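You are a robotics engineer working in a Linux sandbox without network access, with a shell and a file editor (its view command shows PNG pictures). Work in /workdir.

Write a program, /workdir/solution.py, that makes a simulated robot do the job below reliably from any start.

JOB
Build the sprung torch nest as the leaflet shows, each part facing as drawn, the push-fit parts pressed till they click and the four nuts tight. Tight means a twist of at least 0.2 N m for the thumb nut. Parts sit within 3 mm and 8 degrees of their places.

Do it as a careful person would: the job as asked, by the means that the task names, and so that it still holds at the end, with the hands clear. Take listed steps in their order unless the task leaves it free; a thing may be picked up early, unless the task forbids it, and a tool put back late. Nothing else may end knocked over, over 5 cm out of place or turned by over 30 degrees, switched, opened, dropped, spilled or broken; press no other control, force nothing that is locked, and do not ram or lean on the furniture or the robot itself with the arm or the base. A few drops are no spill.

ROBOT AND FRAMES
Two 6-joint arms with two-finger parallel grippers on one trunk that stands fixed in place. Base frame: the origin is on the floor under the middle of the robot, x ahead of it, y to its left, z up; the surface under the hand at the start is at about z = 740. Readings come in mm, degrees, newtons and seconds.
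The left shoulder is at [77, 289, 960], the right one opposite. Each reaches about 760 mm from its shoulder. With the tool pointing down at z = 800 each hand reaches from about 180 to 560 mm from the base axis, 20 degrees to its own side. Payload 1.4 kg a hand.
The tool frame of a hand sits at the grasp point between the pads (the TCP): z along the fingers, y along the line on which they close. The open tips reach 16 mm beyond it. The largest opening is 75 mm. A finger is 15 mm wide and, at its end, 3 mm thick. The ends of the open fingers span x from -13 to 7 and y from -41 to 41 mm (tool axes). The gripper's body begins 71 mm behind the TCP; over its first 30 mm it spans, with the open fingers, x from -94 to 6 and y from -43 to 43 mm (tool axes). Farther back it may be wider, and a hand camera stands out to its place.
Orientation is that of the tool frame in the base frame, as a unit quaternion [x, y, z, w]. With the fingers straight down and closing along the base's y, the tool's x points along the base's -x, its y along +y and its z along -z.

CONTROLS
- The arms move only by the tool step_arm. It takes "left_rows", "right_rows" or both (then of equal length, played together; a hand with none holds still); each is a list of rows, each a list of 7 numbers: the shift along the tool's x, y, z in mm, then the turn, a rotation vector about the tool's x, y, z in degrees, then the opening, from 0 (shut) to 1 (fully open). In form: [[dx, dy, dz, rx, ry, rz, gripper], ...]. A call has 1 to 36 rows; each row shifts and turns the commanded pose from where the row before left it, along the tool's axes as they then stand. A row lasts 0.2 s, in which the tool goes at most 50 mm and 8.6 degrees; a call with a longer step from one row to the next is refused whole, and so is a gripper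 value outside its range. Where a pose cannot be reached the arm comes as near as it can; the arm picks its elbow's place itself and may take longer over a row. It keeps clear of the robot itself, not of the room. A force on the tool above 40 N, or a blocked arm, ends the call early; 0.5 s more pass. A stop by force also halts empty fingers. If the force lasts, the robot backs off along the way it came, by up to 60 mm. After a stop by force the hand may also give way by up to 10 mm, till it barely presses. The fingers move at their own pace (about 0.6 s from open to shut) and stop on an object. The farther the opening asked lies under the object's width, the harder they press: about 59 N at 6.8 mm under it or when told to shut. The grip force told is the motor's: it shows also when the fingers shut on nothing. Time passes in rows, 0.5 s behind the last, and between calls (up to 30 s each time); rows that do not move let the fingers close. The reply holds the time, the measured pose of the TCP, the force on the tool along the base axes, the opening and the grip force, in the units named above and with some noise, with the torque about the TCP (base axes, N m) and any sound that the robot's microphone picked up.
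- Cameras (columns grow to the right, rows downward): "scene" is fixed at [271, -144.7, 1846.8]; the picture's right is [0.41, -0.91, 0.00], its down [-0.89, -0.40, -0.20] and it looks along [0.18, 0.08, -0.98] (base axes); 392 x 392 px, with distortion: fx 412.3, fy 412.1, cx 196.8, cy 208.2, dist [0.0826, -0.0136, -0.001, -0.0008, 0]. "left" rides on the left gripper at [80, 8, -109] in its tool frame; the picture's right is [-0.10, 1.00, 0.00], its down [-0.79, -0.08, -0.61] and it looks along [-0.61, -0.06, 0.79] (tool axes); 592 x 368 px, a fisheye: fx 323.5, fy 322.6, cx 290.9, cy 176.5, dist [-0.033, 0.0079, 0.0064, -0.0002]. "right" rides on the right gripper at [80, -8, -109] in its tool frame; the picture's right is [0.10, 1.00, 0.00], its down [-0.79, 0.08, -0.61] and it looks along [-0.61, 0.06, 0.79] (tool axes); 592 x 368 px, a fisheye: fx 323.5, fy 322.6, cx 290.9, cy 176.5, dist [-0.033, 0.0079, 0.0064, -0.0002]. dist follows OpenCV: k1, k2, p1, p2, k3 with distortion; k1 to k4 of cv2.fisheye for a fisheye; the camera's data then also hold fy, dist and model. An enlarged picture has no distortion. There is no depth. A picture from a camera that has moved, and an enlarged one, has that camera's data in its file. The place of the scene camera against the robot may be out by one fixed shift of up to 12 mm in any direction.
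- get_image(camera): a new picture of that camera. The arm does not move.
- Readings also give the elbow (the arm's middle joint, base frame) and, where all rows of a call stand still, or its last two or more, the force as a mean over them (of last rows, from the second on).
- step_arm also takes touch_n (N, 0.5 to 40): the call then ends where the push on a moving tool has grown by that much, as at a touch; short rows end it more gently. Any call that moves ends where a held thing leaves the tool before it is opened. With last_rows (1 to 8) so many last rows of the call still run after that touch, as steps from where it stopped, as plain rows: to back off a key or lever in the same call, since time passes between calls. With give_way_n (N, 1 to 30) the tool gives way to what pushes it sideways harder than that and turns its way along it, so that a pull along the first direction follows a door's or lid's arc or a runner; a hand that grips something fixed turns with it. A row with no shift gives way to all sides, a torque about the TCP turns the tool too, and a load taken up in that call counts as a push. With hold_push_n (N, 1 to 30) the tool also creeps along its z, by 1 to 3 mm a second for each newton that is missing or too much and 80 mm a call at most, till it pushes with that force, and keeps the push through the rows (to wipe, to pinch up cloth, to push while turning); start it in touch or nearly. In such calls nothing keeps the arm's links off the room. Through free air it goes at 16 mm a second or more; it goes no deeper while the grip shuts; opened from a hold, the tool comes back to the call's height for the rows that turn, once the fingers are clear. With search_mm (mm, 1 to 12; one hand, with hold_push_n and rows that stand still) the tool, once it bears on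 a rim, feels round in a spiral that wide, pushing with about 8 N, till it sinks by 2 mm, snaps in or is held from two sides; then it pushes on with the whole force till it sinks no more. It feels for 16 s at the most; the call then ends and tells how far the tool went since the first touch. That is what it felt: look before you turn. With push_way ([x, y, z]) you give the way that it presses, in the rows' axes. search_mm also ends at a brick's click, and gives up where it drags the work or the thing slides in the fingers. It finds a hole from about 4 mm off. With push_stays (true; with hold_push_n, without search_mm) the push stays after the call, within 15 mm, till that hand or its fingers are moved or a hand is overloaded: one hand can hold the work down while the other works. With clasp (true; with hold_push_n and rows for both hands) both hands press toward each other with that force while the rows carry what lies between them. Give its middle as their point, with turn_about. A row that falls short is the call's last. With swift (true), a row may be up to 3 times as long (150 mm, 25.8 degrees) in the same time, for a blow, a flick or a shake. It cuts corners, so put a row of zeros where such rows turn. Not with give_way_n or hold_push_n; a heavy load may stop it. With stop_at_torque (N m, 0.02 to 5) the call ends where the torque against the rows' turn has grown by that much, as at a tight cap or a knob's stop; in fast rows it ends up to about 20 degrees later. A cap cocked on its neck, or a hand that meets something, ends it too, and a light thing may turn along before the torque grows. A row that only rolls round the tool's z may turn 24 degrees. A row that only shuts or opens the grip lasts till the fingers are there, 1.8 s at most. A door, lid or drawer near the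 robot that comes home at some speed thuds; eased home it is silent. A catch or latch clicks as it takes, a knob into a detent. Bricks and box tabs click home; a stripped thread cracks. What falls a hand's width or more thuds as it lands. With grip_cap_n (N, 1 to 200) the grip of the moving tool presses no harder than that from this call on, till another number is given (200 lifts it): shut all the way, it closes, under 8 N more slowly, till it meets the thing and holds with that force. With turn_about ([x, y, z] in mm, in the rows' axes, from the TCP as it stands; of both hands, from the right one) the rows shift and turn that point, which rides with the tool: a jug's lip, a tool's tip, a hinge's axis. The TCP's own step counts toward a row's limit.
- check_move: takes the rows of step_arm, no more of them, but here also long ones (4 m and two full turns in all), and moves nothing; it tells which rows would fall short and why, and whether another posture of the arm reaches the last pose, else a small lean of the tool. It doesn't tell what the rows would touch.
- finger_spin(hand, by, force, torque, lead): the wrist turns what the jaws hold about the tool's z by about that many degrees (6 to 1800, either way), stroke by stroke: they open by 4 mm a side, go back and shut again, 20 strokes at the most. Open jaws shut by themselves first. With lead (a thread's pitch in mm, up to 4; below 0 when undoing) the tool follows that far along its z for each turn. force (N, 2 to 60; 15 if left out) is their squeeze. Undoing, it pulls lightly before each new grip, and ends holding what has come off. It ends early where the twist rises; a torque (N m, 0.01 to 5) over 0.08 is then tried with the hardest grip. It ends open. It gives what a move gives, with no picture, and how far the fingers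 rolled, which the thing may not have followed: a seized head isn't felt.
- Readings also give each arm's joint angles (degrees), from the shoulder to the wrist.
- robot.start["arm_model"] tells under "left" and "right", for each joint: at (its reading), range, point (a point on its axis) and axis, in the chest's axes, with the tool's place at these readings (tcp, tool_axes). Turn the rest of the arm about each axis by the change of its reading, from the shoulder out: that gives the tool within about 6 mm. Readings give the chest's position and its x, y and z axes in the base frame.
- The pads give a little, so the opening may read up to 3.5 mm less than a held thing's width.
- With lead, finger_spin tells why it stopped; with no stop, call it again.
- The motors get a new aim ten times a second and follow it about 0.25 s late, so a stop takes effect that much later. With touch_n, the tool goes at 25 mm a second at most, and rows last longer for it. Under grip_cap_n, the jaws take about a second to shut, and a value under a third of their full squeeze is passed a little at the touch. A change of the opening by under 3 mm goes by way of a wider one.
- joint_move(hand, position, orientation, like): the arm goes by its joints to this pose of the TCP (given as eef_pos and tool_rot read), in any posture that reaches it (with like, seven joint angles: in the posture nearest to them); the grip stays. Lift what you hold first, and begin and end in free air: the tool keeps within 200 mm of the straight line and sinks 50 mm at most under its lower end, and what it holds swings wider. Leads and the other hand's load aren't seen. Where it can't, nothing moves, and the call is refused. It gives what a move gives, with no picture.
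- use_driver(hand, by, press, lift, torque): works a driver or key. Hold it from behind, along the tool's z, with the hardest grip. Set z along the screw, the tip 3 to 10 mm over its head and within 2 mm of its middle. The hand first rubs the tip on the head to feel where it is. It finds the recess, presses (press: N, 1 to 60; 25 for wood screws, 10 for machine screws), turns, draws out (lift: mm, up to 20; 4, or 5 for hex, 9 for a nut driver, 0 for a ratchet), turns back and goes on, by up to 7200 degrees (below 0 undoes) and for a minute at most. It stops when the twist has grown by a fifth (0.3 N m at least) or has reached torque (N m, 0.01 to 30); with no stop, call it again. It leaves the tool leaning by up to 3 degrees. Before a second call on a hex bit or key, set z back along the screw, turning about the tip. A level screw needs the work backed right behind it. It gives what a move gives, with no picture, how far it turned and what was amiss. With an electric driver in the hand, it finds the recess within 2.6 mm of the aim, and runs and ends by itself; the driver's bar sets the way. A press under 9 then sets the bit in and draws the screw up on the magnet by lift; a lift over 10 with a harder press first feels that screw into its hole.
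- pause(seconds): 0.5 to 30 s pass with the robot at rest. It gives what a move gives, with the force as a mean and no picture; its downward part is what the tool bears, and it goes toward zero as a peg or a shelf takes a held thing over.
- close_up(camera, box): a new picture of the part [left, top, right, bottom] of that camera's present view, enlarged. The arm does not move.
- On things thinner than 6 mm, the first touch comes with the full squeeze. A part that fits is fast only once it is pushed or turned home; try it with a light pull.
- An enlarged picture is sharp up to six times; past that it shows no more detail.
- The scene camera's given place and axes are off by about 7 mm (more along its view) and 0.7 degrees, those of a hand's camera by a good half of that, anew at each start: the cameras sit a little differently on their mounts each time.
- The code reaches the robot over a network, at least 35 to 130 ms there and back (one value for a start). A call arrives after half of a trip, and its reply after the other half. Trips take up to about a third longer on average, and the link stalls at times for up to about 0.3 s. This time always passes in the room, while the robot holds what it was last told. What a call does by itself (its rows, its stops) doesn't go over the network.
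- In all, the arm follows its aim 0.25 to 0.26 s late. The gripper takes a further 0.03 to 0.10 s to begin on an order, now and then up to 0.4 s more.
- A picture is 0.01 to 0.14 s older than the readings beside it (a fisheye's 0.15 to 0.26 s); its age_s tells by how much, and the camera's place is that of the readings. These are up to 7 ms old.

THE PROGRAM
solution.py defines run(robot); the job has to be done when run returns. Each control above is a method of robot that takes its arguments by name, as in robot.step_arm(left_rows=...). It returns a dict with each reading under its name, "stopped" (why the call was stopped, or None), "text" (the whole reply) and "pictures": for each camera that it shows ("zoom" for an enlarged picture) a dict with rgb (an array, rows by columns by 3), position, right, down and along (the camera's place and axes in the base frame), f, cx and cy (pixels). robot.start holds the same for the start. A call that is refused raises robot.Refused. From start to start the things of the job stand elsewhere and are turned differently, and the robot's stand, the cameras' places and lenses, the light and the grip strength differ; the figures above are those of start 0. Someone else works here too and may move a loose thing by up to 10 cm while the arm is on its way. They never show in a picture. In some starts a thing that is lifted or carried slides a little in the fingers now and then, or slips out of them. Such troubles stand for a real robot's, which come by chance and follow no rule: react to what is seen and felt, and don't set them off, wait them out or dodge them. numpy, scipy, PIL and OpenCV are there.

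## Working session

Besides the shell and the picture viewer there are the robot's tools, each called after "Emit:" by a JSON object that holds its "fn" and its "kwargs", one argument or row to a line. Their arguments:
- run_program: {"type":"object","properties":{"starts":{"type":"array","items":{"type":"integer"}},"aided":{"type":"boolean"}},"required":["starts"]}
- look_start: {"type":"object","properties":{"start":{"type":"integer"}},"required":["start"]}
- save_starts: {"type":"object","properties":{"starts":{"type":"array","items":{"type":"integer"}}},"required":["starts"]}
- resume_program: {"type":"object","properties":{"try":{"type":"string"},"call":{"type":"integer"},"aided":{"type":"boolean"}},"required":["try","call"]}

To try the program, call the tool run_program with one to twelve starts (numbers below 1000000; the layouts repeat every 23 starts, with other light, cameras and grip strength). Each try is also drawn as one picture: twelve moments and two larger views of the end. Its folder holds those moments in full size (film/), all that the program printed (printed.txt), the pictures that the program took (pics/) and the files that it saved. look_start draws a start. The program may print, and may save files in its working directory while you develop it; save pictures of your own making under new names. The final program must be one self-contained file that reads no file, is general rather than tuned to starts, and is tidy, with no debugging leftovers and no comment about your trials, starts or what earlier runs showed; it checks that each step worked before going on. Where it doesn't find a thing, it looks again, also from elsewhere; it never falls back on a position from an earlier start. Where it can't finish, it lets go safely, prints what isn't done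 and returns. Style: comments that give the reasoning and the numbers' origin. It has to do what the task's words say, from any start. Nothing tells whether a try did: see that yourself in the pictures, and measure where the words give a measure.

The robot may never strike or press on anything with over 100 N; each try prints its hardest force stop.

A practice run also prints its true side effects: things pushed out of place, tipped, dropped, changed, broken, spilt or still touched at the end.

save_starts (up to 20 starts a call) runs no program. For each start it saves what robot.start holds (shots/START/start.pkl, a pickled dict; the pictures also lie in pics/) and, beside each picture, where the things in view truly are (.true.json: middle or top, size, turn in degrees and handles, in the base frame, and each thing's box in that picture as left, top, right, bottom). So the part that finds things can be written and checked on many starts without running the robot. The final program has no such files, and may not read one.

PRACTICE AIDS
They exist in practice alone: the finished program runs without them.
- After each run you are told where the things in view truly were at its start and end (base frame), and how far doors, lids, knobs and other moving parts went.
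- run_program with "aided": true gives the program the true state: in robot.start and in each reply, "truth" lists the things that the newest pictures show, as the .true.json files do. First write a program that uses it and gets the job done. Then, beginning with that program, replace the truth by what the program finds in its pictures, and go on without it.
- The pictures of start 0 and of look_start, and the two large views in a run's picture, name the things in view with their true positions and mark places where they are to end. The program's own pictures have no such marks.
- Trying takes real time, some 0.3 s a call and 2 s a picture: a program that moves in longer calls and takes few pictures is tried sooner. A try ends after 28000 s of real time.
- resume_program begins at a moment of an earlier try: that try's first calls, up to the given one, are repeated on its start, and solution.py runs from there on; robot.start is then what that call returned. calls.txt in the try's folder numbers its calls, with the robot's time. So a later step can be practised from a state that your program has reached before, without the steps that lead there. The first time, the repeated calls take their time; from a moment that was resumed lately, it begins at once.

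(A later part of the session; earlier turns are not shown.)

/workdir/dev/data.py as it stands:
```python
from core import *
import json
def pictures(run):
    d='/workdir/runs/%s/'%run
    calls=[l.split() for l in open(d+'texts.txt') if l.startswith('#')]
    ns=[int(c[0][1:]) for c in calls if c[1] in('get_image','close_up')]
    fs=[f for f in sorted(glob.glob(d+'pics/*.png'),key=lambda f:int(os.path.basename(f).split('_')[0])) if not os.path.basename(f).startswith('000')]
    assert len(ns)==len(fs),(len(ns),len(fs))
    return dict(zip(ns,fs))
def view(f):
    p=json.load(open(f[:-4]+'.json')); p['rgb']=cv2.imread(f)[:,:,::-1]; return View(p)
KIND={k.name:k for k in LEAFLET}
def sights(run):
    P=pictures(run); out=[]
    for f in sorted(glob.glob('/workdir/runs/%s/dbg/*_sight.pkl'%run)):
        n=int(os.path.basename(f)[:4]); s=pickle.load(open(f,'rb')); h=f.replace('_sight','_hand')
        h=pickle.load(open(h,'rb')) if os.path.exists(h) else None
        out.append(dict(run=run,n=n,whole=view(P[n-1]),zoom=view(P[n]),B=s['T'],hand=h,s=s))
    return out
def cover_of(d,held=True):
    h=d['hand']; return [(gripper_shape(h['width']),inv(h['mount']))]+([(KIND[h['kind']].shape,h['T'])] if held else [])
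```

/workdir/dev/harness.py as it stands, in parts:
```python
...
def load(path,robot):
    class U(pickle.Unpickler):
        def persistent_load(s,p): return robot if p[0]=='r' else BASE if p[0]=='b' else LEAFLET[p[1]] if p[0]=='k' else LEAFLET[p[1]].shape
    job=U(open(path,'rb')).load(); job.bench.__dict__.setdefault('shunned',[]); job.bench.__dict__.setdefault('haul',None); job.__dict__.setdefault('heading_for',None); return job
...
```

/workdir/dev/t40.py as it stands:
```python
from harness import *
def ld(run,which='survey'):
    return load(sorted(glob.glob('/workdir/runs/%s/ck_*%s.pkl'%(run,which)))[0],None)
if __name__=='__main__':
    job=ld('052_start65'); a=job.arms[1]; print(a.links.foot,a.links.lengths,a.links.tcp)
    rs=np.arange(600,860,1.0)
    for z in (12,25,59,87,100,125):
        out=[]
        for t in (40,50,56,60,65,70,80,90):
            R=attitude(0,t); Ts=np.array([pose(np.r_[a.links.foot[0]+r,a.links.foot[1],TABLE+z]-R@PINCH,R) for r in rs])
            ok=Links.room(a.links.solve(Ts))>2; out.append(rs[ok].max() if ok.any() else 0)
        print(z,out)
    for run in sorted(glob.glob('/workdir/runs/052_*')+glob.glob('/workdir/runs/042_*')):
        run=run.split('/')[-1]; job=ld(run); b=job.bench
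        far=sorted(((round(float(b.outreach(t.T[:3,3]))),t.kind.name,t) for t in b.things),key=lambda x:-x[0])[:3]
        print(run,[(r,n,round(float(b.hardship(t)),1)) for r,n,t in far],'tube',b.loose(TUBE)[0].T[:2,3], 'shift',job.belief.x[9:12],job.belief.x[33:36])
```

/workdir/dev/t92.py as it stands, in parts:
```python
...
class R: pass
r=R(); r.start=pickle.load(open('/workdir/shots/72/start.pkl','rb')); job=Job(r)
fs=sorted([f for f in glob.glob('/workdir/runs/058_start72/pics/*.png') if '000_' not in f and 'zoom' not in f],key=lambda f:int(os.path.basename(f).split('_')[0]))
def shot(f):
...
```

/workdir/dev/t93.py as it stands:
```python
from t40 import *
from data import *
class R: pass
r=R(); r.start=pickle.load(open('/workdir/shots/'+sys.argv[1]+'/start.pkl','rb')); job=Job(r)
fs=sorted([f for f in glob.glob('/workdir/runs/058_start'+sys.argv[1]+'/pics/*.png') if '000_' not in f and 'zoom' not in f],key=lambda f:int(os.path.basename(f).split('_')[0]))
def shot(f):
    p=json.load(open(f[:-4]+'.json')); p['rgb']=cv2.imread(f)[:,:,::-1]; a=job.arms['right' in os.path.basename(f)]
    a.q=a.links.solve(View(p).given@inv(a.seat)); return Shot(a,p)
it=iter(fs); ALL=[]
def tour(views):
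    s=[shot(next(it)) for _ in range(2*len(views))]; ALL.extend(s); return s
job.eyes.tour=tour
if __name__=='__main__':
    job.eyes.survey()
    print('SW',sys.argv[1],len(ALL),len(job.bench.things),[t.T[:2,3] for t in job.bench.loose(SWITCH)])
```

View /workdir/v/a.png

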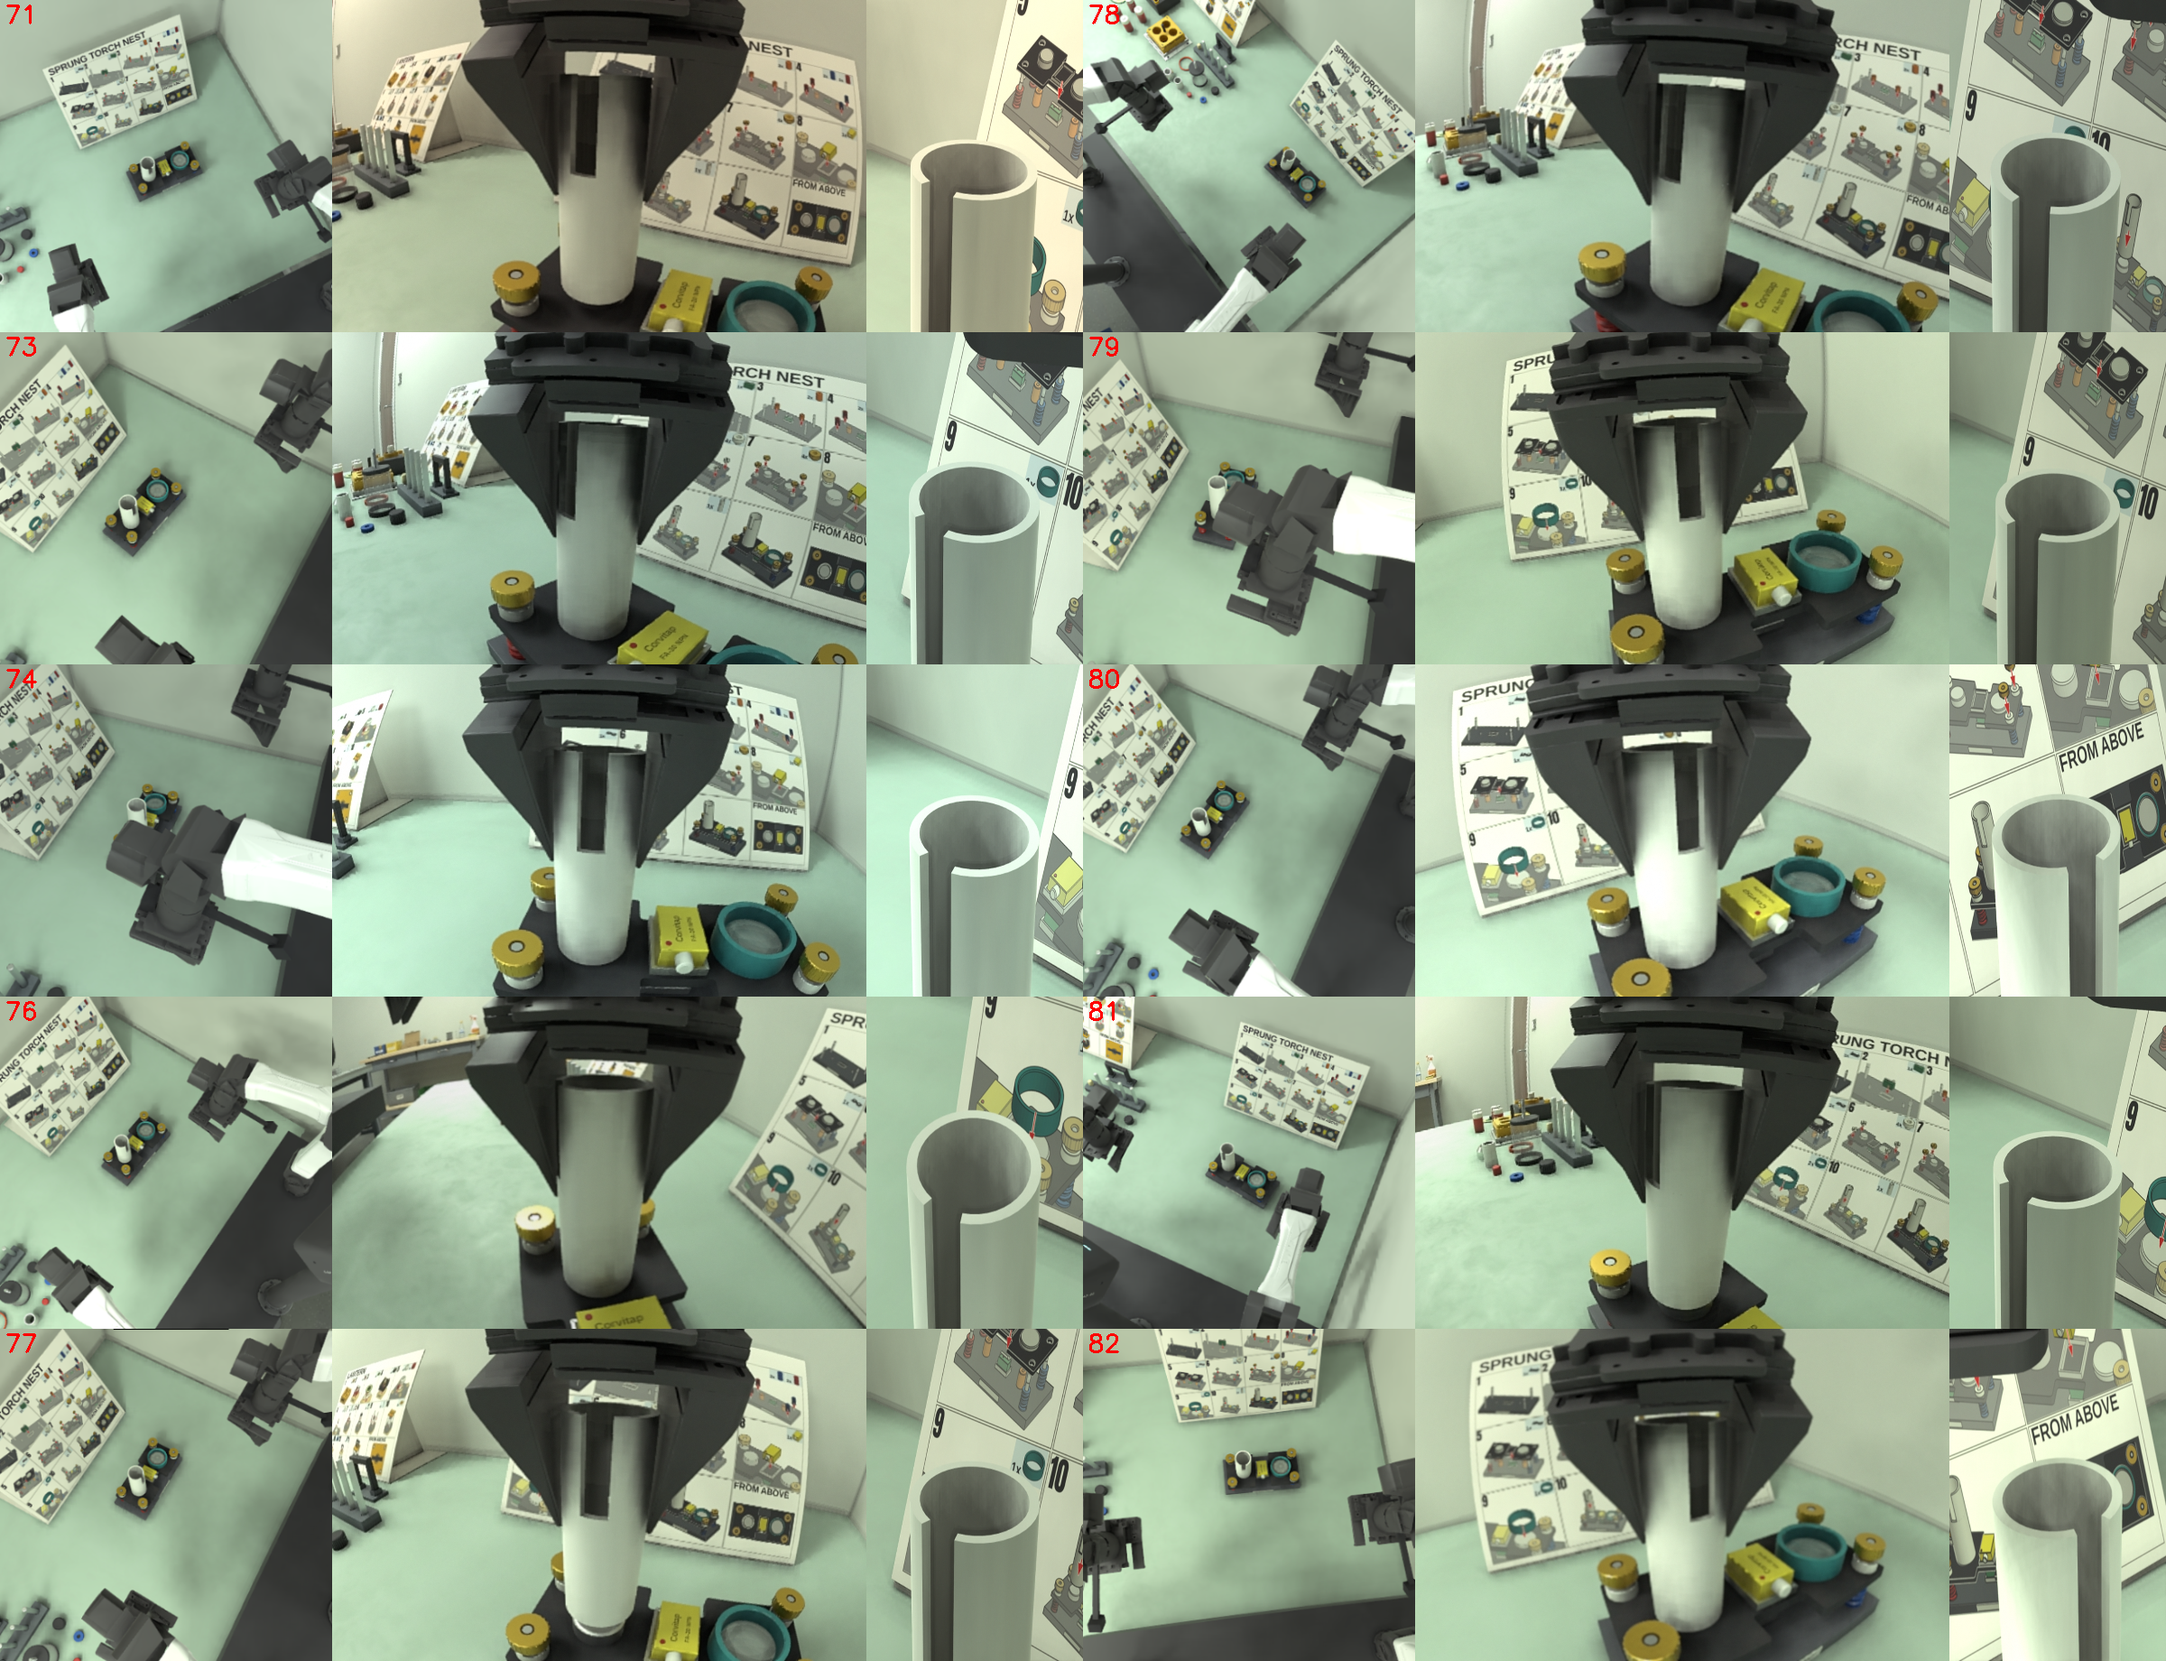

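Emit:
{"fn": "save_starts", "kwargs": {
  "starts": [71,73,74,76,77,78,79,80,81,82]
}}

```text
shots/71: start.pkl, pics/000_scene.true.json, pics/000_right.true.json, pics/000_left.true.json
shots/73: start.pkl, pics/000_scene.true.json, pics/000_right.true.json, pics/000_left.true.json
shots/74: start.pkl, pics/000_scene.true.json, pics/000_right.true.json, pics/000_left.true.json
shots/76: start.pkl, pics/000_scene.true.json, pics/000_right.true.json, pics/000_left.true.json
shots/77: start.pkl, pics/000_scene.true.json, pics/000_right.true.json, pics/000_left.true.json
shots/78: start.pkl, pics/000_scene.true.json, pics/000_right.true.json, pics/000_left.true.json
shots/79: start.pkl, pics/000_scene.true.json, pics/000_right.true.json, pics/000_left.true.json
shots/80: start.pkl, pics/000_scene.true.json, pics/000_right.true.json, pics/000_left.true.json
shots/81: start.pkl, pics/000_scene.true.json, pics/000_right.true.json, pics/000_left.true.json
shots/82: start.pkl, pics/000_scene.true.json, pics/000_right.true.json, pics/000_left.true.json
```

```bash
cd /workdir/dev; sed -e "s#shots/72/#shots/'+sys.argv[1]+'/#; s#058_start72/#058_start'+sys.argv[1]+'/#" t92.py | sed '/for shots in (ALL/,$d' > t93.py; echo "    print('SW',sys.argv[1],len(ALL),len(job.bench.things),[t.T[:2,3] for t in job.bench.loose(SWITCH)])" >> t93.py; export OMP_NUM_THREADS=1 OPENBLAS_NUM_THREADS=1; seq 71 82 | timeout 100 xargs -P2 -I{} sh -c 'python3 t93.py {} 2>&1 | grep "] limit switch\|^SW\|Error" | tr "\n" " "; echo'
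```

```text
[0 0s r8 c8] limit switch [(0.41, 0.76, array([ 692., -316.]))] SW 71 10 19 [array([ 692., -316.])] 
[0 0s r8 c9] limit switch [(0.29, 0.38, array([284., -24.]))] SW 72 10 19 [array([284., -24.])] 
[0 0s r8 c8] limit switch [(0.36, 0.73, array([672., -96.]))] SW 74 10 19 [array([672., -96.])] 
[0 0s r8 c9] limit switch [(0.56, 0.68, array([ 448., -128.]))] SW 73 10 19 [array([ 448., -128.])] 
[0 0s r8 c9] limit switch [(0.36, 0.58, array([432., 292.]))] SW 75 10 19 [array([432., 292.])] 
[0 0s r8 c8] limit switch [(0.67, 0.64, array([ 372., -280.]))] SW 76 10 19 [array([ 372., -280.])] 
[0 0s r8 c8] limit switch [(0.47, 0.64, array([396., 104.]))] SW 77 10 19 [array([396., 104.])] 
[0 0s r7 c8] limit switch [(0.55, 0.62, array([500.,  20.]))] SW 78 10 19 [array([500.,  20.])] 
[0 0s r6 c7] limit switch [(0.52, 0.7, array([528., 120.]))] SW 80 10 19 [array([528., 120.])] 
[0 0s r6 c7] limit switch [(0.44, 0.69, array([ 432., -272.]))] SW 79 10 19 [array([ 432., -272.])] 
[0 0s r6 c7] limit switch [(0.58, 0.76, array([ 460., -212.]))] SW 81 10 19 [array([ 460., -212.])] 
[0 0s r7 c7] limit switch [(0.41, 0.71, array([ 372., -180.]))] SW 82 10 19 [array([ 372., -180.])] 
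```

```bash
cd /workdir; cmp solution.py final_v11.py && echo "solution.py = version of run 058"; diff final_v11.py final.py; sed -n 1,32p final.py; grep -n "open(\|import \|#D" final.py
```

```text
solution.py = version of run 058
1524c1524,1525
<         least = {RED: 0.68, BLUE: 0.68, RING: 0.6, TUBE: 0.52, BUSH: 0.61}.get(kind, 0.3)
---
>         # The switch has none, and matches poorly: it may face any way, and its lever covers half of its green.
>         least = {RED: 0.68, BLUE: 0.68, RING: 0.6, TUBE: 0.52, BUSH: 0.61, SWITCH: 0.2}.get(kind, 0.3)
"""Builds the sprung torch nest.

The hand cameras find the kit, and edge models of the parts give their poses. The arms' readings are some
millimetres and degrees off, so the nest base, a known shape on a level bench, serves to calibrate them.
Each part is carried to its seat (by way of a free spot if it has to be turned or to change hands), measured
in the fingers against the nest, felt into its mouth and pressed home. The nuts are turned by strokes
till the twist rises. Lengths are in mm, forces in N.
"""
import copy
import itertools
import math
from contextlib import suppress

import cv2
import numpy as np
from scipy.spatial import ConvexHull
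from scipy.spatial.transform import Rotation

cv2.setNumThreads(1)

TABLE = 740.0                       # height of the bench, from the task
UP = np.array([0.0, 0.0, 1.0])


# ---------------------------------------------------------------- poses (4 x 4, mm)

def turn(v):
    """Rotation matrix of a rotation vector in radians."""
    return cv2.Rodrigues(np.asarray(v, float))[0]


def unturn(R):
9:import copy
10:import itertools
11:import math
12:from contextlib import suppress
14:import cv2
15:import numpy as np
16:from scipy.spatial import ConvexHull
17:from scipy.spatial.transform import Rotation
```

```bash
cd /workdir; cp final.py solution.py; python3 -m py_compile solution.py
```

```text
(no output)
```

Emit:
{"fn": "run_program", "kwargs": {
  "starts": [72]
}}

```text
start 72: the program ran to its end; ended at 2087 s after 1164 calls; force stops 0; side effects: none; picture: runs/061_start72/film.png
truly, at the start (base frame, mm): nest base middle [573.0, -147.0, 779.0], turned -94.0 degrees; die spring middle [441.0, 141.0, 755.0], turned -16.0 degrees; die spring middle [518.0, 76.0, 755.0], turned -9.0 degrees; die spring middle [359.0, 38.0, 755.0], turned 78.0 degrees; die spring middle [459.0, -20.0, 755.0], turned -89.0 degrees; nest plate middle [656.0, 145.0, 751.0], turned 94.0 degrees; guide bush middle [383.0, -89.0, 748.0], turned -55.0 degrees; guide bush middle [667.0, -75.0, 748.0], turned -80.0 degrees; guide bush middle [335.0, -464.0, 748.0], turned -103.0 degrees; guide bush middle [393.0, -408.0, 748.0], turned 130.0 degrees; limit switch middle [285.0, -31.0, 755.0], turned 89.0 degrees; stop buffer middle [489.0, 221.0, 753.0], turned -111.0 degrees; stop buffer middle [622.0, 2.0, 753.0], turned 86.0 degrees; thumb nut middle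 [535.0, -407.0, 747.0], turned 64.0 degrees; thumb nut middle [373.0, -325.0, 747.0], turned 83.0 degrees; thumb nut middle [728.0, -379.0, 747.0], turned 20.0 degrees
truly, at the end (base frame, mm): nest base middle [572.0, -147.0, 779.0], turned -95.0 degrees; die spring middle [614.0, -64.0, 773.0], turned -41.0 degrees; die spring middle [545.0, -59.0, 773.0], turned 53.0 degrees; die spring middle [531.0, -230.0, 773.0], turned -114.0 degrees; nest plate middle [572.0, -147.0, 798.0], turned -95.0 degrees; guide bush middle [545.0, -59.0, 796.0], turned -62.0 degrees; guide bush middle [531.0, -230.0, 796.0], turned -128.0 degrees; guide bush middle [613.0, -64.0, 796.0], turned 20.0 degrees; guide bush middle [599.0, -236.0, 796.0], turned -158.0 degrees; limit switch middle [572.0, -147.0, 773.0], turned -95.0 degrees; stop buffer middle [576.0, -95.0, 771.0], turned 82.0 degrees; thumb nut middle [599.0, -236.0, 811.0], turned 85.0 degrees; thumb nut middle [531.0, -230.0, 811.0], turned 31.0 degrees; thumb nut middle [613.0, -64.0, 811.0], turned 12.0 degrees; thumb nut middle [545.0, -59.0, 811.0], turned 120.0 degrees; sensor unit middle [568.0, -147.0, 805.0], turned -94.0 degrees
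Trouble with the plate: stopped in row 33 (left hand): the held thing left the tool; the commanded pose is now the measured one
The nest is built.
```

```bash
cd /workdir; cmp solution.py final.py && echo same; ls -d runs/059*
```

```text
samels: cannot access 'runs/059*': No such file or directory
```

View /workdir/runs/061_start72/film.png

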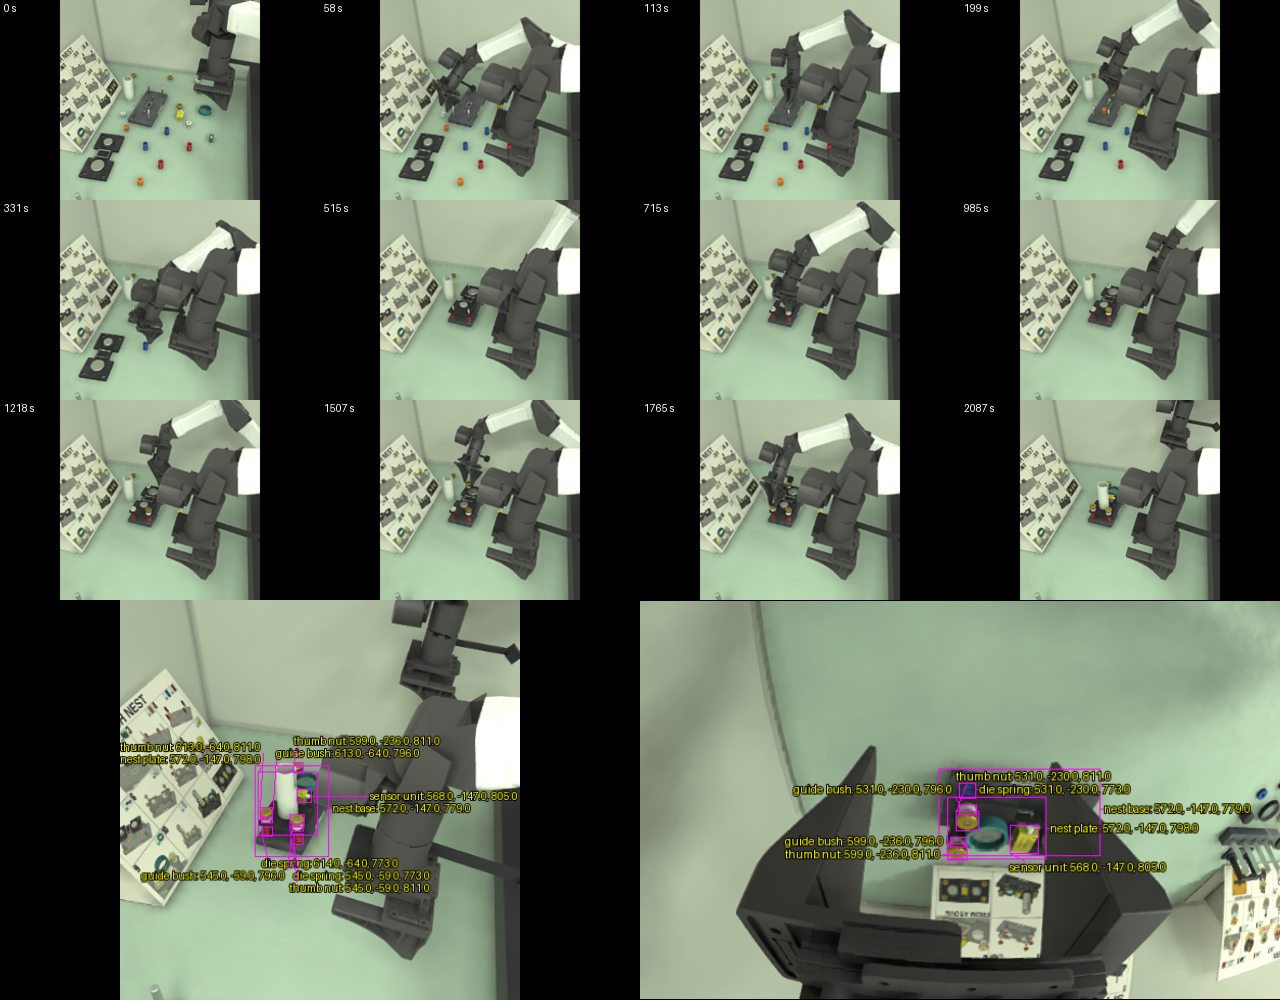

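```bash
cd /workdir; python3 - <<'E'
import json,glob
for f in glob.glob('shots/75/pics/*.true.json'):
    d=json.load(open(f)); d=d if isinstance(d,list) else next(v for v in d.values() if isinstance(v,list))
    print([(t['name'],t.get('centre'),t.get('yaw')) for t in d if 'sensor' in t['name']])
E
```

```text
[]
[]
[]
```

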